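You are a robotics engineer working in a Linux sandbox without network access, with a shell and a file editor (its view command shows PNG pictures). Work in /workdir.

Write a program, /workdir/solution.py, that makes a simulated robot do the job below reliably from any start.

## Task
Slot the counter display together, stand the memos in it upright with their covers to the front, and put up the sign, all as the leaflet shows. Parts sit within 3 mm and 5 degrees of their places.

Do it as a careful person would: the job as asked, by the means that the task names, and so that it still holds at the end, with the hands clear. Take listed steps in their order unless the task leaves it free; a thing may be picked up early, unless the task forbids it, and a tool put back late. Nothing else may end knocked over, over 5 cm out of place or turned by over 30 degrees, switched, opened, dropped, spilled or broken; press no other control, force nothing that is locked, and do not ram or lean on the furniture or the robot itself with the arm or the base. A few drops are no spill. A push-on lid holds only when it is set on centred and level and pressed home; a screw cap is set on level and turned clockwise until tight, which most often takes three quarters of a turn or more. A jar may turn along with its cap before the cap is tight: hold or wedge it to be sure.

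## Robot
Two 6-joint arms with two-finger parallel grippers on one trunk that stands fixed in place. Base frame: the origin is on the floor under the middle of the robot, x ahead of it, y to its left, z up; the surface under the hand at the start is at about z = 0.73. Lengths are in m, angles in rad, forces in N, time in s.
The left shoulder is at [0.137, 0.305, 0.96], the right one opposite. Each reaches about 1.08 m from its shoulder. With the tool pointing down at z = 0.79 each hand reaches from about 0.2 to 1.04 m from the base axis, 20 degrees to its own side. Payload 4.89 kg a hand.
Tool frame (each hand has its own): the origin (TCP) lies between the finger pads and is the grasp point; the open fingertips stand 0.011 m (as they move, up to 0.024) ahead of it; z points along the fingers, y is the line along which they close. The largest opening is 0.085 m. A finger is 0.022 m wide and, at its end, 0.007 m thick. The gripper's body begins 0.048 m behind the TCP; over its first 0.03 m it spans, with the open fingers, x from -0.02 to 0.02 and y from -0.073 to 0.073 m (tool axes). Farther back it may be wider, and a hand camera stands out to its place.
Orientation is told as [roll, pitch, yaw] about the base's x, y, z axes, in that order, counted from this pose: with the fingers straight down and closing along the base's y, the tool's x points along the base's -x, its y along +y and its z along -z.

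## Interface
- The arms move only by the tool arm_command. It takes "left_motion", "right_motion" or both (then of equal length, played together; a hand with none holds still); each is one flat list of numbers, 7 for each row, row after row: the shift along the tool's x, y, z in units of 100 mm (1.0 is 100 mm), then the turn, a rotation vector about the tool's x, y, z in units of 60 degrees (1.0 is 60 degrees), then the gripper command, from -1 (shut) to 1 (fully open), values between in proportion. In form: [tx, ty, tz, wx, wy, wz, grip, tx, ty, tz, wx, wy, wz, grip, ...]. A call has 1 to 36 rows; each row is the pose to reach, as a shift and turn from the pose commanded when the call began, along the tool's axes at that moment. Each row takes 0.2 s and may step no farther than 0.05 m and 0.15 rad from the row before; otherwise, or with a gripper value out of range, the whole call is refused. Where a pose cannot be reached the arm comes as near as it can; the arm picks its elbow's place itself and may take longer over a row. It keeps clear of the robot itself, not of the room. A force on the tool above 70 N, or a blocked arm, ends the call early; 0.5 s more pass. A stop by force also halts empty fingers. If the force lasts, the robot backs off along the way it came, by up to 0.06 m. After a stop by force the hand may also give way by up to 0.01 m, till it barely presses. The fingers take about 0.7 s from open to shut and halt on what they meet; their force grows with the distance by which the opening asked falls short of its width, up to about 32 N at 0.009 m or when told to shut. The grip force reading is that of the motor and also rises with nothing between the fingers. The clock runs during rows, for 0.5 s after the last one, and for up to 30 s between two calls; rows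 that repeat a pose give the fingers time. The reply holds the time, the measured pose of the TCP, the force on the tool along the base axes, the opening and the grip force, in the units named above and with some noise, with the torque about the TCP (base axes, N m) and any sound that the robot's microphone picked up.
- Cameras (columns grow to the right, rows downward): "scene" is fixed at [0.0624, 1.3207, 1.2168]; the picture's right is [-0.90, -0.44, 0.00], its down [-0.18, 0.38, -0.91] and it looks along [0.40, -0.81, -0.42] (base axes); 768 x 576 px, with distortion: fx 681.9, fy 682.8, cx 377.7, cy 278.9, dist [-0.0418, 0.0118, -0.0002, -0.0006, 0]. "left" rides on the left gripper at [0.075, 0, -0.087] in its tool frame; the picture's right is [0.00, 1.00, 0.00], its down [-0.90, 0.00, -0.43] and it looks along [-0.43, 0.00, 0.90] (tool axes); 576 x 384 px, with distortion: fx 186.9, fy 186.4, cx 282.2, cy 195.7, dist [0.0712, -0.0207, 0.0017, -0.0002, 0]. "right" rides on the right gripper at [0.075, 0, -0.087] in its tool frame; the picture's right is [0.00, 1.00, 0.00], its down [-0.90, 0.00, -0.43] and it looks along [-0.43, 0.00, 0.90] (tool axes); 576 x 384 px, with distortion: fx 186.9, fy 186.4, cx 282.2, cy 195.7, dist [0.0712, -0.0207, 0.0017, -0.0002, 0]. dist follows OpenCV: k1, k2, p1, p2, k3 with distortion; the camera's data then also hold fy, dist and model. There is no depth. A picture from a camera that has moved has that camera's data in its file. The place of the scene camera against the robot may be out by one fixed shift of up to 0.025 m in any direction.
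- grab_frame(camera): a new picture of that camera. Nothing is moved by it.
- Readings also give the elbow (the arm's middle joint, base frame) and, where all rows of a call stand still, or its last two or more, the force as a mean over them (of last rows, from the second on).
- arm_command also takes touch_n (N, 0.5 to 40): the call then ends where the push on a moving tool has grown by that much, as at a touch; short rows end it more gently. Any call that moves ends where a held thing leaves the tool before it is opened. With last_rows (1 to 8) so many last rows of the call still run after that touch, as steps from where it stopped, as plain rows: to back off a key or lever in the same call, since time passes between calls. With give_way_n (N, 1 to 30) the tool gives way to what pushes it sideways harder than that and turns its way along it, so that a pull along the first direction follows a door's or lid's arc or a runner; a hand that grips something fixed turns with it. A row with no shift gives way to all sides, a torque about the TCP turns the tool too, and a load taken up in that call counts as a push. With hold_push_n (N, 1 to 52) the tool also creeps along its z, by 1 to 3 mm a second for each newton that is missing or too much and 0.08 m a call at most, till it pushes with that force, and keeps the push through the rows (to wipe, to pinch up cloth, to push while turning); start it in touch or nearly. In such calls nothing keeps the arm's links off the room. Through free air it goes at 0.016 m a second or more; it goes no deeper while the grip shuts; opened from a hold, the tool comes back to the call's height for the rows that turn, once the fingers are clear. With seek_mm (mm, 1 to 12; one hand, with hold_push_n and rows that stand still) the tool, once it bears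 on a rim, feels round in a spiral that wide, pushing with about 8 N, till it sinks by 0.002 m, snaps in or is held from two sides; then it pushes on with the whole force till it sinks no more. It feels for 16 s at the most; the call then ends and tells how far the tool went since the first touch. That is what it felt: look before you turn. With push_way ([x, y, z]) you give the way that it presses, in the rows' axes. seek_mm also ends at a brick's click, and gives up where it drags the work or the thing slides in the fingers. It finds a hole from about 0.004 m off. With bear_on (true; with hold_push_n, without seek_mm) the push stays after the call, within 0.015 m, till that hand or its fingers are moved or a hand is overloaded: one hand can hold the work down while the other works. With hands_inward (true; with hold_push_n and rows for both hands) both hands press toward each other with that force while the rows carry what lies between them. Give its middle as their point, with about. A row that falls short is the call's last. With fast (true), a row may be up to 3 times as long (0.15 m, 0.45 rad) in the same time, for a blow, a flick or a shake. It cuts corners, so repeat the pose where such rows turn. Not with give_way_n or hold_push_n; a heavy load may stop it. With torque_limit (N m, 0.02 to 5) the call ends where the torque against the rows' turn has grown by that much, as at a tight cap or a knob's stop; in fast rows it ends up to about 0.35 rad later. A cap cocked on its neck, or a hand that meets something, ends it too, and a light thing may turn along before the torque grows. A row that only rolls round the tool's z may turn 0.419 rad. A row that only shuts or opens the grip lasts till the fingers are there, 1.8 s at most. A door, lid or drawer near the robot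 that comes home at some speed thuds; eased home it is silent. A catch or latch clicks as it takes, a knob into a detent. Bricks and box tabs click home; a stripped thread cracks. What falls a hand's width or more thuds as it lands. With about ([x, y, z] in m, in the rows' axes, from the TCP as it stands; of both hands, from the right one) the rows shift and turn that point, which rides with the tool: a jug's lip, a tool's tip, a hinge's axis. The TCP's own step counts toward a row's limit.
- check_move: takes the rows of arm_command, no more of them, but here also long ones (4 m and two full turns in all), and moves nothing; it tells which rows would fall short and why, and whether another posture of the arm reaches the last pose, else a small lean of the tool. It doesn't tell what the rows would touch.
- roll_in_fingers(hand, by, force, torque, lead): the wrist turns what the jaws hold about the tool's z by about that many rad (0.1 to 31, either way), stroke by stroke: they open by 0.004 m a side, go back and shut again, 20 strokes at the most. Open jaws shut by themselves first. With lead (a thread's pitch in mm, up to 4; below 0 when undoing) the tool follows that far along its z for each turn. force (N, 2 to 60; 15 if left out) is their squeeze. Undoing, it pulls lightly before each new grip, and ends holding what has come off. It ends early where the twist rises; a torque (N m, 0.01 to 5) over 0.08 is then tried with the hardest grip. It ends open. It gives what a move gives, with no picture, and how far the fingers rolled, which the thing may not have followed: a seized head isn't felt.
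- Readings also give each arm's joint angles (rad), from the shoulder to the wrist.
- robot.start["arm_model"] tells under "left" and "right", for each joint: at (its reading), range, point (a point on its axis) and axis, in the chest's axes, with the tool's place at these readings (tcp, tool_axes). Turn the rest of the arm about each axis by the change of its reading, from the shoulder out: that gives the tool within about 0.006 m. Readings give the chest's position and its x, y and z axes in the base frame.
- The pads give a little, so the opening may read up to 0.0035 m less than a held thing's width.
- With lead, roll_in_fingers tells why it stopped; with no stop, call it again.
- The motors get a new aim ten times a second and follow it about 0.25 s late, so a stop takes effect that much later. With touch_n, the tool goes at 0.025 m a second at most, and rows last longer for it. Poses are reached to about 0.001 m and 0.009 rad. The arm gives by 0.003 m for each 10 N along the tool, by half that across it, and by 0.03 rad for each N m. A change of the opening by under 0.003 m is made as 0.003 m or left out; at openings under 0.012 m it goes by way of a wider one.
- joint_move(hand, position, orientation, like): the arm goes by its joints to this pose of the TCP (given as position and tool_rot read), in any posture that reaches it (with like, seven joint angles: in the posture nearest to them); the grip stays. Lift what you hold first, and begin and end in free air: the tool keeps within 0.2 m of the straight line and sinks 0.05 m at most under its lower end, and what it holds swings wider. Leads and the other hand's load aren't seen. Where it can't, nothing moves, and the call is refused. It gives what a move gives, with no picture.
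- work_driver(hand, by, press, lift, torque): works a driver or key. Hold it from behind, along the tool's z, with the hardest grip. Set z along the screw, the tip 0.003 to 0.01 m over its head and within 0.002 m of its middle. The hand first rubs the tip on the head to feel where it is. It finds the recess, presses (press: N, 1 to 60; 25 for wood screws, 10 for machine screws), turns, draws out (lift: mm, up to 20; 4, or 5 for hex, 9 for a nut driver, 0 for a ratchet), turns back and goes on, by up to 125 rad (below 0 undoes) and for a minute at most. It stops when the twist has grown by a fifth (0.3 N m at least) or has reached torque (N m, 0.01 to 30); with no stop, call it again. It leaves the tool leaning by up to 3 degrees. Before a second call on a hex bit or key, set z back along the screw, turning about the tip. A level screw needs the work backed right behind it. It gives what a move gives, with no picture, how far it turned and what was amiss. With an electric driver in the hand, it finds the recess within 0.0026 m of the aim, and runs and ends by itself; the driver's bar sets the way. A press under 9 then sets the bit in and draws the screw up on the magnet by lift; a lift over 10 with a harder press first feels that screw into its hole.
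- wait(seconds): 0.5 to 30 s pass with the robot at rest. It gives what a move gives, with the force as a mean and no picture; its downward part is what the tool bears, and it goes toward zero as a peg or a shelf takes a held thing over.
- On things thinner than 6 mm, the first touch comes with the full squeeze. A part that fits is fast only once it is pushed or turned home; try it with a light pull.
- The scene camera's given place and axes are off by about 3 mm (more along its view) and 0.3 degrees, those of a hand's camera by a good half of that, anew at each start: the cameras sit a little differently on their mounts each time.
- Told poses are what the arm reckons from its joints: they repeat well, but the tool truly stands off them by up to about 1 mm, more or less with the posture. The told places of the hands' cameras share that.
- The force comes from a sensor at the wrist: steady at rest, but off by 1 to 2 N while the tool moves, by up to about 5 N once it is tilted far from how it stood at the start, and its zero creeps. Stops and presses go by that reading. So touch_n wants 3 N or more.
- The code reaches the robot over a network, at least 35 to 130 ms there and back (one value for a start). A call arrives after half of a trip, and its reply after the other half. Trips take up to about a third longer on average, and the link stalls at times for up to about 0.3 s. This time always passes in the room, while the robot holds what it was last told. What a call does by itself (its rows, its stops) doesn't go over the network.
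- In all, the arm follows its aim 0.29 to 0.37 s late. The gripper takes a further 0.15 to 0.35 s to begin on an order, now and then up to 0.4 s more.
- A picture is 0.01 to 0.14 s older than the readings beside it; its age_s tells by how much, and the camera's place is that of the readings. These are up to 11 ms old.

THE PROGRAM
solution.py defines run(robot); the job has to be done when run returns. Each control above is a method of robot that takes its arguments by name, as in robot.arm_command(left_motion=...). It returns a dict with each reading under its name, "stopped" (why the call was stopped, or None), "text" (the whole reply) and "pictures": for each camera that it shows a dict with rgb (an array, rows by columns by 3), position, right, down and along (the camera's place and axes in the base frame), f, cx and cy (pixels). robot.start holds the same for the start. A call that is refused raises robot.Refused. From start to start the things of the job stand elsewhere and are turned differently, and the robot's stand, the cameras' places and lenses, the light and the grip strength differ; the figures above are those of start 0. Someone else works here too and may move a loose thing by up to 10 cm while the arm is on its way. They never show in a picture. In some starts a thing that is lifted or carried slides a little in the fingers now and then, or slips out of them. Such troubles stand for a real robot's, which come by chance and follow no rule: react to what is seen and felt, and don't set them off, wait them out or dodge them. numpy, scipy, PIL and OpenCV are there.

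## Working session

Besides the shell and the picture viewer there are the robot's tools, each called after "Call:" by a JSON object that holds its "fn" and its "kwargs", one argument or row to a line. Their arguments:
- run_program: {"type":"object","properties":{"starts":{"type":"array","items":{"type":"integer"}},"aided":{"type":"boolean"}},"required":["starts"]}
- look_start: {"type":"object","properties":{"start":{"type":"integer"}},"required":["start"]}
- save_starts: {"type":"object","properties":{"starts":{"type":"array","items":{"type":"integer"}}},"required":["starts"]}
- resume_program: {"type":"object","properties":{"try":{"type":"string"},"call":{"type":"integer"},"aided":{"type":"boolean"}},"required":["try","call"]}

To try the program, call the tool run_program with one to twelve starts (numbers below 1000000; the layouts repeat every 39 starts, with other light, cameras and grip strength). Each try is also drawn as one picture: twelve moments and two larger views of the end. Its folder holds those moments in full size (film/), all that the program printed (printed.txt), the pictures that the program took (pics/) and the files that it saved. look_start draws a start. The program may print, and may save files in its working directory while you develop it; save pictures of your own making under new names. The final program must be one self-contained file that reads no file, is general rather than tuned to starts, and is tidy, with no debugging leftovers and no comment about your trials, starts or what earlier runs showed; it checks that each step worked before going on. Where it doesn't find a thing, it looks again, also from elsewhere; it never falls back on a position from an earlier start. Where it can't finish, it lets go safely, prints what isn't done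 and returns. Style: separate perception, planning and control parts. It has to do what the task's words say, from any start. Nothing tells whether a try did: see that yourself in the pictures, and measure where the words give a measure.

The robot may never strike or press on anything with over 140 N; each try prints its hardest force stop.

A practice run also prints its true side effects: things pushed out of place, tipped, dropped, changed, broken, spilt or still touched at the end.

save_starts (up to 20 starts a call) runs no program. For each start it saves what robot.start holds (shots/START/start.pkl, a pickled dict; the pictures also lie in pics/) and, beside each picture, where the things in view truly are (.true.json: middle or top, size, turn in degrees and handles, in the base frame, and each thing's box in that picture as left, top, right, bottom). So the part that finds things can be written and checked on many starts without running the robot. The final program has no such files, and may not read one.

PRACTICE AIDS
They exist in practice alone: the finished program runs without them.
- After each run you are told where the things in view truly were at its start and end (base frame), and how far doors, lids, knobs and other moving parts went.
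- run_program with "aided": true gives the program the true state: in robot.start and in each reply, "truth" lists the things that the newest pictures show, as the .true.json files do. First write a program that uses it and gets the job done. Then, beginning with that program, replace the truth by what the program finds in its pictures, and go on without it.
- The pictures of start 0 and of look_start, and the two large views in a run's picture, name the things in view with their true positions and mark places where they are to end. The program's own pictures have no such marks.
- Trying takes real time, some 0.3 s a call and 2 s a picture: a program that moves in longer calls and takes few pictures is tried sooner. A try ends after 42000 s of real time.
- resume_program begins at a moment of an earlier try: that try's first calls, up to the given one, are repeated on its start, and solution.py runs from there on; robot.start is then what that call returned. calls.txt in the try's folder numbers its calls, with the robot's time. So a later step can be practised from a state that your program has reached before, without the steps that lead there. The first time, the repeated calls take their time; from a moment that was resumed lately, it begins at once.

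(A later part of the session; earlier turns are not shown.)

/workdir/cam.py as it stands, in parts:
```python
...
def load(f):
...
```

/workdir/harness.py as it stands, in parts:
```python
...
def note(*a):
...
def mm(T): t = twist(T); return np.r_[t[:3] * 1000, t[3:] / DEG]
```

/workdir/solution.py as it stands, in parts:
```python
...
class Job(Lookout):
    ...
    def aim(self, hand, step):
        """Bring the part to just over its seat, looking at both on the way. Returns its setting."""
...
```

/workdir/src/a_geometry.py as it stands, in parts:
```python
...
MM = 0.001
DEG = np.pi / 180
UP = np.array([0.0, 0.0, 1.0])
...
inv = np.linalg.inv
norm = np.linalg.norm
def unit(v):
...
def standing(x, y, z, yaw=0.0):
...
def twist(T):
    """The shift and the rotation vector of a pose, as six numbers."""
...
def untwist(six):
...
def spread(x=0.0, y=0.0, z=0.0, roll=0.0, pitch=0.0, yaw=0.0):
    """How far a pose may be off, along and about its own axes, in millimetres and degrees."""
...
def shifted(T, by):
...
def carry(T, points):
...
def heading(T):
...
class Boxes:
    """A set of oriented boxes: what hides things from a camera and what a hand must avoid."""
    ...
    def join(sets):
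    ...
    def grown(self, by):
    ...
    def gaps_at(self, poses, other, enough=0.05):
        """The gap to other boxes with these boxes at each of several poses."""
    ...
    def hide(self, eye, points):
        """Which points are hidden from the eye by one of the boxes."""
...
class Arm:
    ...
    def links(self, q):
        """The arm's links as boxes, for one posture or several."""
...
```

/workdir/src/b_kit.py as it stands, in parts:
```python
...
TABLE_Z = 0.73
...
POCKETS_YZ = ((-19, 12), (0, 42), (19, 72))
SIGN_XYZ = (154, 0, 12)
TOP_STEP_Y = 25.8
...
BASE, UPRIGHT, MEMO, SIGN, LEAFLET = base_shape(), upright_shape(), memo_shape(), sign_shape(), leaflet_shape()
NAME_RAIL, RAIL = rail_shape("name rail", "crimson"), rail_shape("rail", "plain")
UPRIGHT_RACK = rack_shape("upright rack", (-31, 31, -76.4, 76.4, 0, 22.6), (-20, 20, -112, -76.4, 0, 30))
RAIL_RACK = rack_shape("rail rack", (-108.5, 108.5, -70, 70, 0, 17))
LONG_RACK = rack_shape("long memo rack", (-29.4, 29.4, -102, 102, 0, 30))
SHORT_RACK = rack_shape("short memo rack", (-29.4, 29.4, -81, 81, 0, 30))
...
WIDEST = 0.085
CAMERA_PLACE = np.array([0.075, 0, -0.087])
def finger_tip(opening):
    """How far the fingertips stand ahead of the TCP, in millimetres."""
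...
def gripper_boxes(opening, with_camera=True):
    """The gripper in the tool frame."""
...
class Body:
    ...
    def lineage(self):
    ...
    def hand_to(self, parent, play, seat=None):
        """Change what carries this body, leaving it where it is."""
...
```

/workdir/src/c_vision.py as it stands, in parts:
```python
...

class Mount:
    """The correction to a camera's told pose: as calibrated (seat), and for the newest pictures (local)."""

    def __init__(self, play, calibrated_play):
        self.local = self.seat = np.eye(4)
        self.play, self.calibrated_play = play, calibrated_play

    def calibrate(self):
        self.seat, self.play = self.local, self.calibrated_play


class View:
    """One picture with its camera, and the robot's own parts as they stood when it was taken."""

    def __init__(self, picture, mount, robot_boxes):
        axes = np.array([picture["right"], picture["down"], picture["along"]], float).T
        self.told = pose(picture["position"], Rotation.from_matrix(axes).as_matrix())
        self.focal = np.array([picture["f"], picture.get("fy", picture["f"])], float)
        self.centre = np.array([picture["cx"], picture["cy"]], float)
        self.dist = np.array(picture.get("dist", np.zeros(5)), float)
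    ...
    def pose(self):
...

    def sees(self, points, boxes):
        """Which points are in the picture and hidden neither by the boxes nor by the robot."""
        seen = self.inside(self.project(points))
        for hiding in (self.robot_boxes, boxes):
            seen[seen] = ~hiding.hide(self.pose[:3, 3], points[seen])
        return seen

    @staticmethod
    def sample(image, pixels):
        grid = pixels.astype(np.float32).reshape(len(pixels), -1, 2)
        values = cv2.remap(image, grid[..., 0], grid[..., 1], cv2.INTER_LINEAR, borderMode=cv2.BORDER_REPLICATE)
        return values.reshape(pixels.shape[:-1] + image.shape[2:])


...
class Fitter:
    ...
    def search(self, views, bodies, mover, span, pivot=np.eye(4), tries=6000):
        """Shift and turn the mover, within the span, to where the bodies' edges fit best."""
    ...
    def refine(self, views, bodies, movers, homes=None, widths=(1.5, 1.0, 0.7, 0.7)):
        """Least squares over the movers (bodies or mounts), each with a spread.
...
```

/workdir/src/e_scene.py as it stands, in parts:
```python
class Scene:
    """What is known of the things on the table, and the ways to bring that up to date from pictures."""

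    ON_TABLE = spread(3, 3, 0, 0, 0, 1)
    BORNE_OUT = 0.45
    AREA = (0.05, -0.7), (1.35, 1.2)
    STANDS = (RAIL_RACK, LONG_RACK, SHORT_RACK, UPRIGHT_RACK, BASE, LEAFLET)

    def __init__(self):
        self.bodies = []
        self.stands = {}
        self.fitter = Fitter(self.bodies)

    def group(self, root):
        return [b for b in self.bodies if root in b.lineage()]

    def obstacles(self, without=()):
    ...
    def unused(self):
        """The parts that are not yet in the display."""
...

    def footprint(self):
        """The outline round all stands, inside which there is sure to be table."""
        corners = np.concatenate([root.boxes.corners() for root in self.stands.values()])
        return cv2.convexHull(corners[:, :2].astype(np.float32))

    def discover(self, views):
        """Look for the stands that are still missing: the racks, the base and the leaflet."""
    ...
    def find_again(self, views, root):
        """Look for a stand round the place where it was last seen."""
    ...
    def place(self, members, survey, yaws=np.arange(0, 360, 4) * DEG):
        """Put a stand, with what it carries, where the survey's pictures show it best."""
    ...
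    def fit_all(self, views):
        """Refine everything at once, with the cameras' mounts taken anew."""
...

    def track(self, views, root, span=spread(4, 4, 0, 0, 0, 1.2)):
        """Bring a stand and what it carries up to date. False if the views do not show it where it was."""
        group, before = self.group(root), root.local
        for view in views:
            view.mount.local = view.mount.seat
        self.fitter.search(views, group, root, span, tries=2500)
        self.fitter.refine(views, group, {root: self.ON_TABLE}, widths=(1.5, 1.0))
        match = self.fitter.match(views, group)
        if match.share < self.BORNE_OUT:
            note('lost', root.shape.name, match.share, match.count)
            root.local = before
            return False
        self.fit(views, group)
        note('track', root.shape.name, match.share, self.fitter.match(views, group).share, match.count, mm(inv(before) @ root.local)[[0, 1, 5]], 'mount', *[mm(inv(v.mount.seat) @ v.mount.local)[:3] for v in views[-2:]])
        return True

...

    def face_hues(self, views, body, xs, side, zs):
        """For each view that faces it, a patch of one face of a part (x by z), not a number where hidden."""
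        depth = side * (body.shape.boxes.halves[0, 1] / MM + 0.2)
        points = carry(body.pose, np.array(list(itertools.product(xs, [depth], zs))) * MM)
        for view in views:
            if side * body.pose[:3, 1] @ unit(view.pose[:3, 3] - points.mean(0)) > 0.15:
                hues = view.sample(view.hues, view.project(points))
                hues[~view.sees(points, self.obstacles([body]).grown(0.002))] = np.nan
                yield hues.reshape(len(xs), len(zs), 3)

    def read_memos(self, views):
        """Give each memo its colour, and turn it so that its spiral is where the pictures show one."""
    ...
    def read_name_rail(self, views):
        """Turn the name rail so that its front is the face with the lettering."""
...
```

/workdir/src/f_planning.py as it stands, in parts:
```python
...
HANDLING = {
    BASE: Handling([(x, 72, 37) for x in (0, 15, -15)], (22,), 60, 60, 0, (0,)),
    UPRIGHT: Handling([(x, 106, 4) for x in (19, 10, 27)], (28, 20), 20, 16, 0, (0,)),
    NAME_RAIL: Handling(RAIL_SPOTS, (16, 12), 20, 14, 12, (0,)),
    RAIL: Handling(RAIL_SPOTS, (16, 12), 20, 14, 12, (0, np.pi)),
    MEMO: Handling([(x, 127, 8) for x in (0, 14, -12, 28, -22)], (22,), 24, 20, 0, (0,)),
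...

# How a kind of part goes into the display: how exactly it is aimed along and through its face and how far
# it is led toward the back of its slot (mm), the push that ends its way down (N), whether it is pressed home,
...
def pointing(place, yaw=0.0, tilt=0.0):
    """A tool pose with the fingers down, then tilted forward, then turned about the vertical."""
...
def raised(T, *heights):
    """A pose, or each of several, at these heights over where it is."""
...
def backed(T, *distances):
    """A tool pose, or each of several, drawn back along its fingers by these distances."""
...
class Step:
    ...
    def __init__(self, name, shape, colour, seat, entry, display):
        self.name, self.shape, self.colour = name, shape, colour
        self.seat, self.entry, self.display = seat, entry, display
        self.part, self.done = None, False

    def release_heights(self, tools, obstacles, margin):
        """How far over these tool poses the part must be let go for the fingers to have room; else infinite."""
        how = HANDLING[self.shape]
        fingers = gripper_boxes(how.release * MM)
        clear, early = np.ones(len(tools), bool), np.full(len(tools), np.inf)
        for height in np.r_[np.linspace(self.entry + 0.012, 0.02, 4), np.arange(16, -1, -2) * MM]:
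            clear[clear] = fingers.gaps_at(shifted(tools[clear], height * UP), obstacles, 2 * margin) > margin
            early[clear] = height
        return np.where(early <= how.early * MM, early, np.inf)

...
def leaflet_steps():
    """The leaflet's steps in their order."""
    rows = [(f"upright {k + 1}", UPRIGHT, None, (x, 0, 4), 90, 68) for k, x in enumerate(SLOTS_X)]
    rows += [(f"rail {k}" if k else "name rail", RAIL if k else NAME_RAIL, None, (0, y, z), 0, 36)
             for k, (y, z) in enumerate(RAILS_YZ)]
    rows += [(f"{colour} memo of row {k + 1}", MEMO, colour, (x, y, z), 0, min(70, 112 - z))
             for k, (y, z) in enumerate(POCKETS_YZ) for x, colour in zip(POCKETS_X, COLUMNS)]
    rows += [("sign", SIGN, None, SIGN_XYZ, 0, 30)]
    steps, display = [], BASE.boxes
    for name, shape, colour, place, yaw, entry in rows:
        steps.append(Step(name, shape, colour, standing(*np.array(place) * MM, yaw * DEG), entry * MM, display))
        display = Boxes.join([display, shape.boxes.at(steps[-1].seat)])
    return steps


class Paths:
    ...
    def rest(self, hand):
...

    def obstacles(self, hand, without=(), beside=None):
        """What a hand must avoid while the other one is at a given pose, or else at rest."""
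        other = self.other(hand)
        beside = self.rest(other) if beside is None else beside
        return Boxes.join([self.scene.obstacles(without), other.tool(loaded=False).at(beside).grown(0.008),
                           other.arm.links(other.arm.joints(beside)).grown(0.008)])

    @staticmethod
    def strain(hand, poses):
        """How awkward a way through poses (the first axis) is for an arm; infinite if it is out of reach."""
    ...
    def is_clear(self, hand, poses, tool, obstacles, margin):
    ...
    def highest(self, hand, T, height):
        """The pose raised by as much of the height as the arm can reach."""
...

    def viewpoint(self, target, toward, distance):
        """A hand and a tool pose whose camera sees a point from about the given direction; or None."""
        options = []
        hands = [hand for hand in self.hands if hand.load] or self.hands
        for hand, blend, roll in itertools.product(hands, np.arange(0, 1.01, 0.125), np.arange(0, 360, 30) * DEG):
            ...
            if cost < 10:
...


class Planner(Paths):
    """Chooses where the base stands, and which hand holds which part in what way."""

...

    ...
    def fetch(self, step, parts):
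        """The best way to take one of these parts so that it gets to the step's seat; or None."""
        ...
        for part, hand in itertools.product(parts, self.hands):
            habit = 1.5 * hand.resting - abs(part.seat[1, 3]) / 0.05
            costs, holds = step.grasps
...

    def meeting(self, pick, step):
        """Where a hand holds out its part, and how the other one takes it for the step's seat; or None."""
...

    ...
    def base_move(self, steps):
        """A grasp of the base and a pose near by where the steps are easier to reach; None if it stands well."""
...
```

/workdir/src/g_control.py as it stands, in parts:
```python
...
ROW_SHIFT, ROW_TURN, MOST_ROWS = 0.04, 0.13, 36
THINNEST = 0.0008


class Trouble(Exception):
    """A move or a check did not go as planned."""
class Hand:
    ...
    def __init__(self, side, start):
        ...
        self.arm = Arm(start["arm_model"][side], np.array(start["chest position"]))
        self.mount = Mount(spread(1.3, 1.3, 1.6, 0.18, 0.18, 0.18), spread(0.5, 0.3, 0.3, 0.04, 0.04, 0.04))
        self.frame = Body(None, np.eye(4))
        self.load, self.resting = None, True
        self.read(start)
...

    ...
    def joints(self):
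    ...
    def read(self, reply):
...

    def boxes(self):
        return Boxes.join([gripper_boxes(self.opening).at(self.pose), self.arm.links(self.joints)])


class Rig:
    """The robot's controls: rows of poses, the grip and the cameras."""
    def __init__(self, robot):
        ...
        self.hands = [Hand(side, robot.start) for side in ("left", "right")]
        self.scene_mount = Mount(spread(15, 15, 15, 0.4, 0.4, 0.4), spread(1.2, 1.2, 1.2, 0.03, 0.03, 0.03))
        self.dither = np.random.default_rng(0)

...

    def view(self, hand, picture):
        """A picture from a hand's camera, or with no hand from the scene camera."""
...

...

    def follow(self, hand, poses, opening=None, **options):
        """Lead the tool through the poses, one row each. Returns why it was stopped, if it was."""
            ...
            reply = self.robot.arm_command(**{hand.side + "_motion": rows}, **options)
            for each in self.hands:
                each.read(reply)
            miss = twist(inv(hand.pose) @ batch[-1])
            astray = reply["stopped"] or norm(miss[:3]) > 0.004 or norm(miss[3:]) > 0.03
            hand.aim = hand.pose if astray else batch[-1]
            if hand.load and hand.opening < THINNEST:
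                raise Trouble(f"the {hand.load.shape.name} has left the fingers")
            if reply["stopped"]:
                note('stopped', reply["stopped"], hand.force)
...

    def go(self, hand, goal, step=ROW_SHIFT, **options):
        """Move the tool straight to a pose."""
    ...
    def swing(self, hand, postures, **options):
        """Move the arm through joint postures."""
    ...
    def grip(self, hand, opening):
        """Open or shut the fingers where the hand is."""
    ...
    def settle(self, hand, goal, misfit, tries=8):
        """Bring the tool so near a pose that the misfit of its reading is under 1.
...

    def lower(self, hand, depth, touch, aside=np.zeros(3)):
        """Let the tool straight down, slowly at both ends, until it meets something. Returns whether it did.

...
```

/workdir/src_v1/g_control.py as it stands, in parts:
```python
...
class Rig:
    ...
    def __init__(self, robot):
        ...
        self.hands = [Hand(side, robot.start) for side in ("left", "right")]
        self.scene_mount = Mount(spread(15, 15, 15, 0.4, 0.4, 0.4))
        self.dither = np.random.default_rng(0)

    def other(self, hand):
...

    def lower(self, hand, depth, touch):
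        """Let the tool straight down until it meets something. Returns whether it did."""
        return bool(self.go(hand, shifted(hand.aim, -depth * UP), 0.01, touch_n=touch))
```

```bash
cd /workdir && cp -r src src_v2 && python3 - <<'E'
import re
def sub(f,a,b,n=1):
    s=open(f).read(); assert s.count(a)>=1,(f,a); open(f,'w').write(s.replace(a,b) if n==0 else s.replace(a,b,n))
def cut(f,a,b,new):
    s=open(f).read(); i=s.index(a); j=s.index(b,i) if b else len(s); open(f,'w').write(s[:i]+new+s[j:])

# kit
sub('src/b_kit.py','SIGN_XYZ = (154, 0, 12)','SIGN_XYZ = (154, 0, 4)')

# vision
cut('src/c_vision.py','class Mount:','class View:','''class Mount:
    """The correction to a camera's told pose (local), which lies within its play round a first guess (seat).

    A firm one belongs to the hand that does the work: things are measured against it.
    """

    def __init__(self, play, seat=np.eye(4), firm=False):
        self.local = self.seat = seat
        self.play, self.firm = play, firm


''')

# scene
f='src/e_scene.py'
sub(f,'BORNE_OUT = 0.45','BORNE_OUT = 0.42')
sub(f,'''        return [b for b in self.bodies if root in b.lineage()]
''','''        """A stand, followed by what it carries."""
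        return [root] + [b for b in self.bodies if root in b.lineage()[1:]]
''')
cut(f,'    def track(','    def face_hues','''    def track(self, views, root, span=spread(10, 6, 0, 0, 0, 1.5)):
        """Bring a stand and what it carries up to date. False if the views do not show it where it was."""
        group = self.group(root)
        before = {mover: mover.local for mover in group + [view.mount for view in views]}
        leading = [view for view in views if view.mount.firm] or views
        self.fitter.search(leading, group, root, span, tries=2500)
        for view in views:
            if view not in leading:
                self.fitter.search([view], group, view.mount, spread(3, 3, 3), tries=500)
        self.fit(views, group, (2.0, 1.5, 1.0, 0.7))
        match = self.fitter.match(views, group)
        note('track', root.shape.name, *match, mm(inv(before[root]) @ root.local)[[0, 1, 5]], *[x for v in views[:3] for x in ('|', *self.fitter.match([v], group), mm(inv(v.mount.seat) @ v.mount.local)[:3].round(1))])
        if match.share < self.BORNE_OUT:
            note('lost', root.shape.name, *match)
            for mover, local in before.items():
                mover.local = local
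        return match.share >= self.BORNE_OUT

    def locate(self, views, part, span, pivot=np.eye(4), leaps=()):
        """Find a part within a span of where it is thought to be, or of one of the leaps from there.

        It is moved far only if that fits better. Returns the share of its edges that are borne out.
        """
        start, found = part.local, []
        for k, leap in enumerate((np.eye(4), np.eye(4), *leaps)):
            part.local = start @ pivot @ leap @ inv(pivot)
            if k:
                self.fitter.search(views, [part], part, span, pivot)
            self.fitter.refine(views, [part], {part: part.play})
            found.append((self.fitter.match(views, [part]).share - 0.04 * min(k, 2), part.local))
        share, part.local = max(found, key=lambda entry: entry[0])
        note('locate', part.shape.name, *[s for s, T in found], mm(inv(start) @ part.local), *['%.2f/%d' % self.fitter.match([v], [part]) for v in views])
        return share

    def out_of_place(self, view):
        """The stands that the scene camera should show well, but does not show where they were."""
        matches = {root: self.fitter.match([view], self.group(root)) for root in self.stands.values()}
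        note('stands', *['%.2f/%d' % m for m in matches.values()])
        return [root for root, match in matches.items()
                if match.count > 60 and match.share < (0.2 if root.shape is LEAFLET else 0.33)]

    def align_camera(self, view):
        """Find how the scene camera truly stands, from the things whose places are known."""
        self.fitter.search([view], self.bodies, view.mount, spread(30, 30, 30))
        self.fitter.refine([view], self.bodies, {view.mount: view.mount.play}, widths=(2, 1.5, 1, 0.7, 0.7))
        note('scene camera', mm(view.mount.local), *self.fitter.match([view], self.bodies))

''')

# control
f='src/g_control.py'
sub(f,'''THINNEST = 0.0008
''','''THINNEST = 0.0008
RESTING, WORKING, WATCHING = "resting", "working", "watching"
''')
sub(f,'''        self.mount = Mount(spread(1.3, 1.3, 1.6, 0.18, 0.18, 0.18), spread(0.5, 0.3, 0.3, 0.04, 0.04, 0.04))
''','''        self.mount = Mount(spread(1.3, 1.3, 2.5, 0.18, 0.18, 0.18))
''')
sub(f,'self.load, self.resting = None, True','self.load, self.duty = None, RESTING')
sub(f,'''        self.scene_mount = Mount(spread(15, 15, 15, 0.4, 0.4, 0.4), spread(1.2, 1.2, 1.2, 0.03, 0.03, 0.03))
''','''        self.scene_mount = Mount(spread(15, 15, 15, 0.4, 0.4, 0.4))
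        self.calibrated = False
''')
cut(f,'    def view(self','    def follow(','''    def view(self, hand, picture, firm=False):
        """A picture from a hand's camera, or with no hand from the scene camera."""
        mount = hand.mount if hand else self.scene_mount
        if self.calibrated:
            play = spread(0.5, 0.3, 0.3, 0.04, 0.04, 0.04) if firm else spread(1.3, 1.3, 1.3, *[0.1 if hand else 0.03] * 3)
            mount = Mount(play, mount.local, firm)
        boxes = [gripper_boxes(h.opening, with_camera=False).at(h.pose).grown(0.0007) if h is hand
                 else h.boxes(0.0015, 0.006) for h in self.hands]
        return View(picture, mount, Boxes.join(boxes))

    def look(self, hand=None, firm=False):
        camera = hand.side if hand else "scene"
        return self.view(hand, self.robot.grab_frame(camera=camera)["pictures"][camera], firm)

''')
sub(f,'''    def boxes(self):
        return Boxes.join([gripper_boxes(self.opening).at(self.pose), self.arm.links(self.joints)])
''','''    def boxes(self, round_gripper, round_arm, at=None):
        """The gripper and the arm with these margins, where they are or at one or several tool poses."""
        at = self.pose if at is None else at
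        return Boxes.join([gripper_boxes(self.opening).grown(round_gripper).at(at),
                           self.arm.links(self.arm.joints(at)).grown(round_arm)])
''')
sub(f,'''            if hand.load and hand.opening < THINNEST:
                raise Trouble(f"the {hand.load.shape.name} has left the fingers")
''','''            for each in self.hands:
                if each.load and each.opening < THINNEST:
                    raise Trouble(f"the {each.load.shape.name} has left the fingers")
''')
cut(f,'    def lower(',None,'''    def lower(self, hand, depth, touch):
        """Let the tool slowly straight down until it meets something. Returns whether it did."""
        return bool(self.go(hand, shifted(hand.aim, -depth * UP), 0.0015, touch_n=touch))
''')

# planning
f='src/f_planning.py'
cut(f,'# How a kind of part goes into','Pick = ','''# How a kind of part goes into the display: how exactly it is aimed along and through its face (mm), the push
# that ends its way down (N), the share of that way after which it is looked at again, how near its seat it
# must get before it is let go (mm), its play once it is in, and how far round its seat it is looked for.
Fit = namedtuple("Fit", "slack push halt engaged play search")
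RAIL_FIT = Fit((0.5, 0.6), 7, 0.3, 15, spread(0.4, 0.4, 0.5, 1, 0.15, 0.1), spread(0, 0, 20, 0, 4, 0))
FITS = {
    UPRIGHT: Fit((0.7, 0.4), 8, 0.35, 2, spread(0.4, 0.3, 0.5, 0.5, 0.3, 0.3), spread(6, 0, 12, 0, 7, 0)),
    NAME_RAIL: RAIL_FIT,
    RAIL: RAIL_FIT,
    MEMO: Fit((0.6, 0.9), 4, 0.5, 2, spread(1, 2, 0.5, 2, 0.3, 1), spread(0, 4, 12, 5, 5, 0)),
    SIGN: Fit((0.5, 0.5), 5, 0.3, 18, spread(0.4, 0.4, 1, 1, 1, 3), spread(0, 0, 20, 3, 3, 0)),
}

''')
sub(f,'''    def release_heights(''','''    def way_in(self, height):
        """The part's pose at a height over its seat, in the seat's frame.

        An upright leans forward and slides down the back of its slot, so as to clear the low ledge in front.
        """
        if self.shape is not UPRIGHT:
            return pose(height * UP)
        heel = 36.5 * MM * X
        back = np.interp(height / MM, (0, 5, 36, 56), (0, 0.8, 0.8, -1)) * MM
        lean = np.interp(height / MM, (0.5, 6), (0, -1.5)) * DEG
        return pose(heel + back * X + height * UP, lean * Y) @ pose(-heel)

    def release_heights(''')
sub(f,'SIGN_XYZ, 0, 30)','SIGN_XYZ, 0, 38)')
cut(f,'    def obstacles(self, hand','    @staticmethod\n    def strain','''    def obstacles(self, hand, without=(), beside=None):
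        """What a hand must avoid while the other one is at a given pose, or else at rest."""
        other = self.other(hand)
        beside = self.rest(other) if beside is None else beside
        return Boxes.join([self.scene.obstacles(without), other.boxes(0.008, 0.008, beside)])

''')
cut(f,'    def viewpoint(','class Planner','''    def viewpoints(self, hand, points, distances, worth, obstacles):
        """Costs and tool poses, best first, from which a hand's camera frames the points.

        Worth tells, from 0 to 1, how good a place for the camera is.
        """
        middle = (points.min(0) + points.max(0)) / 2
        cameras = np.concatenate([pose(middle) @ OUTLOOKS @ pose((0, 0, -distance)) for distance in distances])
        tools, eyes = cameras @ pose(-CAMERA_PLACE), cameras[:, 0, :3, 3]
        x, y, z = np.moveaxis((points - eyes[:, None])[:, None] @ cameras[..., :3, :3], -1, 0)
        framed = ((abs(y) < 1.1 * z) & (-0.55 * z < x) & (x < 0.33 * z)).mean(-1)
        costs = self.strain(hand, tools[None]) + 10 * (1 - framed) + 0.2 * abs(hand.arm.joints(tools) - hand.joints)[..., 5]
        known = self.scene.footprint([(*place[:2], 0) for place in self.RESTS.values()])
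        for k, wrist in enumerate((cameras[:, 0] @ (0, 0, -0.15, 1))[:, :2].tolist()):
            usable = (costs[k] < 14).any() and cv2.pointPolygonTest(known, wrist, True) > -0.06
            costs[k] += -4 * np.log(worth(eyes[k]) + 0.01) if usable else np.inf
        costs, tools = np.nan_to_num(costs, nan=np.inf).ravel(), tools.reshape(-1, 4, 4)
        for k in np.argsort(costs)[:min(400, (costs < 22).sum())]:
            if self.is_clear(hand, tools[k], hand.tool(), obstacles, 0.03):
                yield costs[k], tools[k]

    def overview(self, points, toward, distance):
        """A hand and a tool pose whose camera sees the points from about the given direction; or None."""
        middle, options = (points.min(0) + points.max(0)) / 2, []
        for hand in [hand for hand in self.hands if hand.load] or self.hands:
            found = self.viewpoints(hand, points, (distance,), lambda eye: (0.5 + unit(eye - middle) @ unit(toward) / 2) ** 6,
                                    self.obstacles(hand, [hand.load]))
            options += [(cost + (hand.duty is RESTING), hand, T) for cost, T in itertools.islice(found, 1)]
        return min(options, key=lambda option: option[0])[1:] if options else None

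    def watch_route(self, worker, part, poses, tools):
        """A route for the other hand to a good view of a part's face, while part and worker go through poses."""
        helper, things = self.other(worker), self.scene.obstacles([part])
        outline = part.shape.edges[::len(part.shape.edges) // 30, 0]
        stages = [(carry(T, outline), Boxes.join([things, worker.boxes(0.001, 0.005, tool)])) for T, tool in zip(poses, tools)]

        def worth(eye):
            sight = eye - stages[-1][0].mean(0)
            seen = np.mean([~hiding.hide(eye, points + 0.003 * unit(sight)) for points, hiding in stages])
            return seen * abs(unit(sight) @ poses[0][:3, 1]) * np.sqrt(0.2 / norm(sight))

        found = self.viewpoints(helper, np.concatenate([points for points, _ in stages]), (0.2, 0.26, 0.34), worth,
                                Boxes.join([self.scene.obstacles(), worker.boxes(0.025, 0.03, tools)]))
        routes = (self.route(helper, T) for _, T in itertools.islice(found, 6))
        return next((route for route in routes if route), None)


''')
sub(f,'habit = 1.5 * hand.resting','habit = 1.5 * (hand.duty is not WORKING)')
sub(f,'''    def meeting(self''','''    def pressing(self, part, x):
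        """A hand and a tool pose with the shut fingertips across a seated part's top, near a spot along it."""
        seated, tips, options = part.parent.pose @ part.seat, gripper_boxes(0), []
        ways = list(itertools.product(HANDLING[part.shape].spots, range(-48, 49, 8), (-30, 0, 30, 150, 180, 210)))
        tools = np.array([seated @ pointing((spot * MM, 0, top * MM), yaw * DEG, tilt * DEG)
                          @ pose((-11 * MM * np.sign(tilt), 0, -finger_tip(0) * MM)) for (spot, top, _), tilt, yaw in ways])
        costs = np.array([abs(spot - x / MM) / 20 + abs(tilt) / 12 + 2 * (yaw % 180 == 0) for (spot, _, _), tilt, yaw in ways])
        for hand in self.hands:
            effort = costs + self.strain(hand, raised(tools, 0, 0.025)) + 3 * (hand.duty is not WORKING)
            effort += 0.3 * abs(hand.arm.joints(tools) - hand.joints)[:, 5]
            options += [(effort[k], hand, tools[k]) for k in np.nonzero(effort < np.inf)[0]]
        for _, hand, tool in sorted(options, key=lambda option: option[0]):
            beside = self.other(hand).pose if hand.duty is WORKING else None
            if self.is_clear(hand, raised(tool, 0, 0.025), tips, self.obstacles(hand, [part], beside), 0.0015):
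                return hand, tool
        return None

    def meeting(self''')
s=open(f).read()
s+='''OUTLOOKS = np.array([[pointing((0, 0, 0), yaw * DEG, tilt * DEG) @ pose(turn=roll * DEG * Z) for roll in range(0, 360, 30)]
                     for tilt, every in ((0, 360), (15, 30), (30, 20), (45, 15), (60, 15), (72, 15))
                     for yaw in range(0, 360, every)])
'''
open(f,'w').write(s)
sub('src/e_scene.py','''    def footprint(self):
        """The outline round all stands, inside which there is sure to be table."""
        corners = np.concatenate([root.boxes.corners() for root in self.stands.values()])
''','''    def footprint(self, further=()):
        """The outline round all stands, inside which there is sure to be table, and round further points."""
        corners = np.concatenate([np.reshape(further, (-1, 3))] + [root.boxes.corners() for root in self.stands.values()])
''')
E
cat > src/h_job.py <<'E'
class Lookout:
    """Moves the arms about the room, and keeps the scene up to date with their cameras."""

    SCANS = ((("right", 0.42, -0.28, 5), ("right", 0.62, -0.14, 15), ("right", 0.42, 0.06, 5),
              ("left", 0.36, 0.58, 5), ("left", 0.54, 0.60, 0), ("left", 0.64, 0.20, 20), ("left", 0.45, 0.28, 0)),
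             (("left", 0.56, 0.42, 10), ("left", 0.42, 0.72, 0), ("left", 0.70, 0.26, 10), ("left", 0.32, 0.40, 15),
              ("right", 0.56, 0.04, 10), ("right", 0.62, -0.32, 0)))
    HIGH = 1.16

    def __init__(self, robot):
        self.rig, self.scene = Rig(robot), Scene()
        self.planner = Planner(self.scene, self.rig.hands)

    def take_route(self, hand, route, duty):
        if route is None:
            raise Trouble("there is no free way for the arm")
        hand.duty = WORKING
        if self.rig.swing(hand, route):
            raise Trouble("the arm was stopped on its way")
        hand.duty = duty

    def move(self, hand, goal):
        self.take_route(hand, self.planner.route(hand, goal), WORKING)

    def park(self, hand):
        if hand.duty is not RESTING:
            self.take_route(hand, self.planner.route(hand, self.planner.rest(hand)), RESTING)

    def travel(self, hand, goal):
        """Take a hand to a pose, with the other one out of the way unless it holds something."""
        if not self.rig.other(hand).load:
            self.park(self.rig.other(hand))
        self.move(hand, goal)

    def post_watcher(self, worker, part, poses, tools):
        """Have the other hand's camera watch a part from the side, if it can."""
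        helper = self.rig.other(worker)
        if helper.duty is not WATCHING:
            route = self.planner.watch_route(worker, part, poses, tools)
            note('watcher', route and mm(inv(poses[-1]) @ helper.arm.tool(route[-1]) @ pose(CAMERA_PLACE))[:3])
            if route:
                helper.asked = WIDEST
                self.take_route(helper, route, WATCHING)

    def pictures(self, worker):
        """Views of the work from the hand that does it, from the one that watches and from the scene camera."""
        watchers = [hand for hand in self.rig.hands if hand.duty is WATCHING]
        return [self.rig.look(worker, firm=True)] + [self.rig.look(camera) for camera in watchers + [None]]

    def look_from(self, points, toward, distance=0.3):
        found = self.planner.overview(points, toward, distance)
        if found is None:
            return []
        self.travel(*found)
        return [self.rig.look(found[0])]

    def look_round(self, root):
        """Close views of a stand from its front and from its back."""
        points = Boxes.join(b.boxes for b in self.scene.group(root)).corners()
        return [view for toward in ((0.15, -0.6, 1), (-0.15, 0.6, 1))
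                for view in self.look_from(points, root.pose[:3, :3] @ toward)]

    def scan(self):
        """Find the stands from high above. Returns the views."""
        rig, hands = self.rig, {hand.side: hand for hand in self.rig.hands}
        views = [rig.view(hand, rig.robot.start["pictures"][hand.side]) for hand in rig.hands]
        for hand in rig.hands:
            rig.go(hand, shifted(hand.aim, (self.HIGH - hand.aim[2, 3]) * UP))
        for hand in rig.hands[::-1]:
            rig.swing(hand, [hand.arm.joints(self.planner.rest(hand))])
        for scan in self.SCANS:
            for side, x, y, tilt in scan:
                self.travel(hands[side], pointing((x, y, self.HIGH), tilt=tilt * DEG))
                views.append(rig.look(hands[side]))
            if self.scene.discover(views):
                return views
        raise Trouble("not found: " + ", ".join(s.name for s in Scene.STANDS if s not in self.scene.stands))

    def survey(self):
        """Find everything, take a close look at the parts, and calibrate the cameras."""
        scene, far, close = self.scene, self.scan(), []
        scene.fit_all(far)
        for shape in (SHORT_RACK, LONG_RACK, UPRIGHT_RACK, BASE, RAIL_RACK):
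            root = scene.stands[shape]
            views = self.look_round(root)
            if not scene.track(views, root, spread(15, 6, 0, 0, 0, 2)):
                self.relocate(root)
                far, views = [], self.look_round(root)
            close += views
        scene.read_memos(close)
        scene.read_name_rail(close)
        scene.fit_all(far + close)
        note('mounts', *[mm(h.mount.local) for h in self.rig.hands], *scene.fitter.match(close, scene.bodies))
        for b in scene.stands.values(): note(b.shape.name, mm(b.local), *scene.fitter.match(close, [b]))
        for hand in self.rig.hands:
            self.park(hand)
        scene.align_camera(self.rig.look())
        self.rig.calibrated = True

    def relocate(self, root):
        """Find a stand that may have been moved, looking from one place after another. Returns whether it has."""
        before = root.pose
        views = [self.rig.look()] if self.rig.calibrated else []
        for k, toward in enumerate(((-0.3, 0.4, 1), (-0.3, -0.4, 1), (0.1, 0, 1), (-0.8, 0, 1))):
            views += self.look_from(root.boxes.corners(), toward, 0.42)
            if k and self.scene.find_again(views, root):
                self.scene.track(views, root)
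                return norm(carry(root.pose @ inv(before), root.boxes.corners()) - root.boxes.corners(), axis=1).max() > 0.006
        raise Trouble(f"the {root.shape.name} is not to be found")

    def confirm(self, views, root):
        """Bring a stand up to date. If the views do not show it, find it and have the step planned anew."""
        if not self.scene.track(views, root):
            moved = self.relocate(root)
            raise Trouble(f"the {root.shape.name} " + ("has been moved" if moved else "was hard to see"))

    def watch(self):
        """See by the scene camera whether a stand has been moved, and if so find it."""
        for root in self.scene.out_of_place(self.rig.look()):
            if self.relocate(root):
                print(f"The {root.shape.name} has been moved.")


class Job(Lookout):
    """Works through the leaflet's steps: look, plan, move, check."""

    TRIES = 6
    HELD_PLAY = spread(1, 0.15, 1, 0.2, 0.7, 0.2)
    IN_PLANE = np.array([1, 0, 1, 0, 1, 0])
    NUDGES = ((0, 0), (0, 0), (0, 1), (0, -1), (1, 0), (-1, 0), (0, 0), (0, 2), (0, -2))

    def __init__(self, robot):
        super().__init__(robot)
        self.steps = leaflet_steps()
        self.fallen = {}

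    def holder(self):
        return next((hand for hand in self.rig.hands if hand.load), None)

    def close_on(self, pick, goal):
        """Bring the open fingers from near by over a part, and shut them on it."""
        rig, hand, part = self.rig, pick.hand, pick.part
        if rig.go(hand, goal, 0.01, touch_n=5):
            raise Trouble("the fingers met something")
        rig.settle(hand, goal, lambda tool: norm(twist(inv(goal) @ tool) / spread(3, 0.6, 3, 0.6, 1, 0.6)))
        rig.grip(hand, 0)
        note('gripped', hand.opening * 1000, hand.force, mm(inv(goal) @ hand.pose))
        if hand.opening < THINNEST:
            raise Trouble("the fingers shut on nothing")
        held = inv(pick.grasp) @ untwist(twist(pick.grasp @ inv(hand.pose) @ part.pose) * self.IN_PLANE)
        part.hand_to(hand.frame, self.HELD_PLAY)
        part.local = part.seat = held
        hand.load = part

    def approach(self, pick):
        """Bring a hand over the part that it is to take, and look. Returns the last view."""
        hand, part = pick.hand, pick.part
        root = part.lineage()[-1]
        hand.asked = HANDLING[part.shape].approach * MM
        self.travel(hand, self.planner.highest(hand, part.pose @ pick.grasp, 0.09))
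        self.confirm([self.rig.look(hand, firm=True)], root)
        if self.rig.go(hand, shifted(part.pose @ pick.grasp, Planner.LIFT * UP), 0.02, touch_n=5):
            raise Trouble("the hand met something")
        view = self.rig.look(hand, firm=True)
        self.confirm([view], root)
        return view

    def take(self, pick, step, attempt):
        """Take a part out of its rack, or out of the display where it sits badly."""
        rig, scene, hand, part = self.rig, self.scene, pick.hand, pick.part
        found = part.local
        before = self.approach(pick)
        stand, seat, play = part.parent, part.seat, part.play
        others = [b for b in scene.group(stand) if b is not part]
        shown = scene.fitter.match([before], others)
        lean = twist(inv(seat) @ part.local)
        note('lean', lean / ([MM] * 3 + [DEG] * 3))
        goal = stand.pose @ seat @ untwist(lean * self.IN_PLANE) @ pick.grasp
        step.origin = stand, seat, play
        self.close_on(pick, goal)
        if part.shape is SIGN:
            # Leaning outward, the post wedges in its hole and lifts the light rack.
            rig.go(hand, part.pose @ pose((0, 0, 0.01), (0, (-1.5 - attempt % 2) * DEG - lean[4], 0))
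                   @ pose((0, 0, -0.01)) @ inv(part.local))
        rig.go(hand, shifted(hand.aim, (step.entry + 0.006 if stand.shape is BASE else Planner.LIFT) * UP), 0.008)
        still = scene.fitter.match([rig.look(hand, firm=True)], others)
        note('lifted', hand.force, *shown, *still)
        if still.share < 0.4 * shown.share and stand.shape is not BASE:
            rig.go(hand, goal, 0.005, touch_n=6)
            self.let_go(hand, stand, seat, play)
            raise Trouble(f"the {stand.shape.name} came along")

    def let_go(self, hand, stand, seat, play):
        """Leave the held part in a seat of a stand, and draw the hand up."""
        part, hand.load = hand.load, None
        part.parent, part.local, part.seat, part.play = stand, seat, seat, play
        self.rig.grip(hand, HANDLING[part.shape].release * MM)
        self.rig.go(hand, self.planner.highest(hand, hand.aim, 0.04), 0.012)

    def find_load(self, views, hand):
        """Find how the part now sits in the fingers. Returns how far it has slid or turned there."""
        part, span = hand.load, spread(10, 0, 14, 0, 8, 0)
        before, pivot = part.boxes.corners(), pose(inv(part.local)[:3, 3])
        if self.scene.locate(views, part, span, pivot) < 0.45:
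            self.scene.locate(views, part, span, pivot, [pose(turn=turn * DEG * Y) for turn in (-45, -30, -15, 15, 30, 45)])
        part.seat = part.local
        return norm(part.boxes.corners() - before, axis=1).max()

    def hand_over(self, giver, step):
        """Pass the part to the other hand, which can bring it to its seat."""
        meeting = self.planner.meeting(giver.pick(), step)
        if meeting is None:
            raise Trouble("neither hand can bring the part to its seat")
        rig, (held_out, pick), part = self.rig, meeting, giver.load
        note('handover', mm(held_out), mm(pick.grasp))
        self.travel(giver, held_out)
        pick.hand.asked = HANDLING[part.shape].approach * MM
        self.travel(pick.hand, backed(part.pose @ pick.grasp, 0.05)[0])
        part.play = spread(1, 1, 1, 0.3, 0.7, 0.3)
        self.find_load(self.pictures(pick.hand), giver)
        rig.go(pick.hand, backed(part.pose @ pick.grasp, 0.035)[0])
        self.close_on(pick, part.pose @ pick.grasp)
        giver.load = None
        rig.grip(giver, HANDLING[part.shape].approach * MM)
        rig.go(giver, backed(giver.aim, 0.05)[0], 0.015)

    def sight(self, hand, clear):
        """Measure the held part against the display. Returns how far it has moved in the fingers.

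        Only while it is clear of the display is the base searched for if it is not where it was.
        """
        scene, base, views = self.scene, self.scene.stands[BASE], self.pictures(hand)
        if clear:
            self.confirm(views, base)
        else:
            scene.track(views, base)
        moved = self.find_load(views, hand)
        doubts = scene.fit(views, scene.group(base) + [hand.load])
        note('held', moved * 1000, mm(inv(hand.load.seat) @ hand.load.local), doubts[hand.load] / ([MM] * 3 + [DEG] * 3))
        return moved

    def setting(self, hand, step):
        setting = self.planner.setting(hand.pick(), step)
        if setting is None:
            raise Trouble("the part cannot be brought to its seat as it is held")
        return setting

    def bring(self, hand, step):
        """Bring the part to just over its seat, with the other hand watching."""
        part, base = hand.load, self.scene.stands[BASE]
        seat = base.pose @ self.setting(hand, step).seat
        top = max(b.boxes.corners()[:, 2].max() for b in self.scene.group(base))
        self.travel(hand, self.planner.highest(hand, seat @ inv(part.local), top + 0.025 - seat[2, 3]))
        poses = np.array([part.pose, *raised(seat, step.entry, 0)])
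        self.post_watcher(hand, part, poses, poses @ inv(part.local))
        self.sight(hand, clear=True)
        over = base.pose @ self.setting(hand, step).seat @ step.way_in(step.entry + 0.006)
        if self.rig.go(hand, over @ inv(part.local), 0.01, touch_n=4):
            raise Trouble("the part met something over its seat")

    def insert(self, hand, step, setting, nudge):
        """Lower the part into its seat in two stages, with a look after each. Returns whether it got there."""
        rig, part, fit, base = self.rig, hand.load, FITS[step.shape], self.scene.stands[BASE]
        slack, points = np.array(fit.slack) * MM, part.shape.boxes.corners() * (1, 0, 0.5)
        aimed = base.pose @ setting.seat @ pose((*(1.5 * slack * nudge), 0)) @ step.way_in(step.entry + 0.004)

        def height():
            return carry(inv(base.pose @ setting.seat) @ part.pose, points[points[:, 2] == 0])[:, 2].max()

        rig.settle(hand, aimed @ inv(part.local),
                   lambda tool: (abs(carry(inv(aimed) @ tool @ part.local, points) - points)[:, :2] / slack).max())
        note('aimed', nudge, mm(inv(aimed) @ part.pose))
        for goal in ((1 - fit.halt) * step.entry, setting.early or -0.004):
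            while height() > max(goal, 0) + 0.002:
                start, seat = height(), base.pose @ setting.seat
                held = inv(seat @ step.way_in(start)) @ hand.aim
                way = np.linspace(start, goal, int((start - goal) / 0.0015) + 2)[1:]
                met = rig.follow(hand, [seat @ step.way_in(h) @ held for h in way], touch_n=fit.push)
                moved = self.sight(hand, clear=False)
                note('lowered', bool(met), height() * 1000, mm(inv(base.pose @ setting.seat) @ part.pose), hand.force)
                if moved > 0.003 or height() > start - 0.002:
                    return height() < fit.engaged * MM
        return True

    def withdraw(self, hand):
        """Lift a hand straight up until it, and what it holds, is clear of everything."""
        heights = np.arange(0, 0.13, 0.004)
        gaps = hand.tool().gaps_at(raised(hand.aim, *heights), self.scene.obstacles([hand.load]), 0.01)
        height = heights[gaps < 0.0003].max(initial=0) + 0.008
        self.rig.go(hand, self.planner.highest(hand, hand.aim, height), 0.005)

    def press(self, part, x, force):
        """Push a part home with the shut fingertips, near a spot along it. Returns the hand that did it."""
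        found = self.planner.pressing(part, x)
        if found is None:
            raise Trouble("the part cannot be pressed home")
        hand, tool = found
        hand.asked = 0
        (self.move if hand.duty is WORKING else self.travel)(hand, shifted(tool, 0.025 * UP))
        self.rig.settle(hand, shifted(tool, 0.02 * UP), lambda now: norm((now - tool)[:2, 3]) / 0.001)
        met = self.rig.lower(hand, 0.02 + force * 0.0008, force)
        note('pressed', hand.side, mm(inv(part.parent.pose @ part.seat) @ tool), met, (hand.pose - tool)[2, 3] * 1000, hand.force)
        self.rig.go(hand, self.planner.highest(hand, tool, 0.025), 0.015)
        return hand

    def sits_well(self, views, part):
        """Whether the pictures show a part of the display in its seat."""
        corners = part.shape.boxes.corners()
        share = self.scene.locate(views, part, FITS[part.shape].search, pose(corners.mean(0)))
        off = carry(inv(part.seat) @ part.local, corners) - corners
        turn = norm(twist(inv(part.seat) @ part.local)[3:])
        note('sits', part.shape.name, share, off.mean(0) * 1000, off[:, 2].max() * 1000, mm(inv(part.seat) @ part.local)[3:])
        return share > 0.35 and off[:, 2].max() < 0.002 and norm(off.mean(0)) < 0.003 and turn < 4 * DEG

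    def check(self, hand, part):
        """Look at a part that a hand has left in the display. Returns whether it sits well."""
        self.post_watcher(hand, part, part.pose[None], hand.pose[None])
        views = self.pictures(hand)
        self.scene.track(views, part.parent)
        return self.sits_well(views, part)

    def set_in(self, hand, step, attempt):
        """Put the held part in its seat."""
        self.bring(hand, step)
        for nudge in self.NUDGES[3 * (attempt % 3):][:3]:
            self.sight(hand, clear=True)
            setting = self.setting(hand, step)
            if self.insert(hand, step, setting, nudge):
                self.let_go(hand, self.scene.stands[BASE], setting.seat, FITS[step.shape].play)
                return
            self.withdraw(hand)
        raise Trouble("the part does not go in")

    def press_home(self, part):
        """Press a rail down, then where it still stands highest, until it sits well."""
        x = 0
        for force in (12, 16, 22, 28):
            if self.check(self.press(part, x, force), part):
                return
            ends = carry(inv(part.seat) @ part.local, [(-0.144, 0, 0), (0.144, 0, 0)])[:, 2].clip(0.0005)
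            x = 0.11 * (ends[1] - ends[0]) / ends.sum()
        raise Trouble("the rail cannot be pressed home")

    def shift_base(self):
        """Slide the base a little where that brings its seats within easy reach."""
        base, rig = self.scene.stands[BASE], self.rig
        move = self.planner.base_move([step for step in self.steps if not step.done])
        if move is None:
            return
        (pick, goal), hand = move, move[0].hand
        note('shift', hand.side, mm(pick.grasp), mm(inv(base.pose) @ goal))
        self.approach(pick)
        self.close_on(pick, base.pose @ pick.grasp)
        rig.go(hand, shifted(hand.aim, 0.005 * UP))
        rig.go(hand, shifted(goal @ inv(base.local), 0.005 * UP), 0.008)
        rig.go(hand, goal @ inv(base.local), 0.002)
        self.let_go(hand, None, standing(*base.pose[:2, 3], TABLE_Z, heading(base.pose)), None)
        self.confirm(self.pictures(hand), base)

    def find_fallen(self, step):
        """Find a part that has slipped out of the fingers."""
        part, (stand, seat, play) = step.part, step.origin
        views = self.look_round(stand) + [self.rig.look()]
        self.scene.track(views, stand)
        part.parent, part.local, part.seat, part.play = stand, seat, seat, play
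        if self.scene.locate(views, part, spread(10, 0, 14, 0, 8, 0)) < 0.45:
            below = self.fallen[part][:3, 3] * (1, 1, 0) + TABLE_Z * UP + 0.15 * np.r_[np.eye(3)[:2], -np.eye(3)[:2]]
            for toward in ((-0.3, 0.4, 1), (-0.3, -0.4, 1), (0.3, 0, 1)): self.look_from(below, toward, 0.38)
            raise SystemError('dropped')
        self.scene.bodies.append(part)
        del self.fallen[part]

    def carry_out(self, step, attempt):
        """Go on with a step from wherever it stands."""
        base, rail = self.scene.stands[BASE], step.shape in (NAME_RAIL, RAIL)
        if step.part in self.fallen:
            self.find_fallen(step)
        if self.holder() is None and not (rail and step.part and step.part.parent is base):
            self.watch()
            kind = step.shape, step.colour
            parts = [step.part] if step.part else [b for b in self.scene.unused() if (b.shape, b.colour) == kind]
            pick = self.planner.fetch(step, parts)
            if pick is None:
                raise Trouble("no hand can bring the part to its seat")
            note('==', step.name, pick.hand.side, mm(pick.grasp))
            step.part = pick.part
            self.take(pick, step, attempt)
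        if self.holder() and self.planner.setting(self.holder().pick(), step) is None:
            self.hand_over(self.holder(), step)
        hand = self.holder()
        if hand:
            self.set_in(hand, step, attempt)
        if rail:
            self.press_home(step.part)
        elif not self.check(hand, step.part):
            step.part.seat = step.part.local
            raise Trouble("the part does not sit in its place")
        step.done = True

    def recover(self):
        """Take note of a part that has been lost, and get the hands free of whatever they have run into."""
        for hand in self.rig.hands:
            if hand.load and hand.opening < THINNEST:
                note('DROP', hand.load.shape.name, mm(hand.load.pose)); self.rig.look(); self.rig.look(hand)
                self.fallen[hand.load] = hand.load.pose
                self.scene.bodies.remove(hand.load)
                hand.load = None
        for hand in self.rig.hands:
            if hand.duty is WORKING:
                if not hand.load:
                    self.rig.grip(hand, max(hand.asked, 0.016))
                self.withdraw(hand)

    def insist(self, name, action):
        """Try something until it works. Returns whether it did."""
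        for attempt in range(self.TRIES):
            try:
                if attempt:
                    self.recover()
                action(attempt)
                return True
            except Trouble as trouble:
                print(f"{name}: {trouble}")
                note('TROUBLE', name, trouble)
        return False

    def do(self):
        self.survey()
        self.insist("base", lambda attempt: self.shift_base())
        for step in self.steps:
            if not self.insist(step.name, lambda attempt: self.carry_out(step, attempt)):
                break
        base = self.scene.stands[BASE]
        views = self.look_round(base) + [self.rig.look()]
        self.scene.track(views, base)
        for step in self.steps:
            if step.done: self.sits_well(views, step.part)
        for hand in self.rig.hands:
            self.park(hand)
        left = [step.name for step in self.steps if not step.done]
        print("Not done: " + ", ".join(left) if left else "The display is complete.")


def run(robot):
    Job(robot).do()


E
sed -i 's/self.part, self.done = None, False/self.part, self.origin, self.done = None, None, False/' src/f_planning.py
./build.sh; grep -n resting src/*.py
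```

```text
1985 solution.py
src/g_control.py:7:RESTING, WORKING, WATCHING = "resting", "working", "watching"
```

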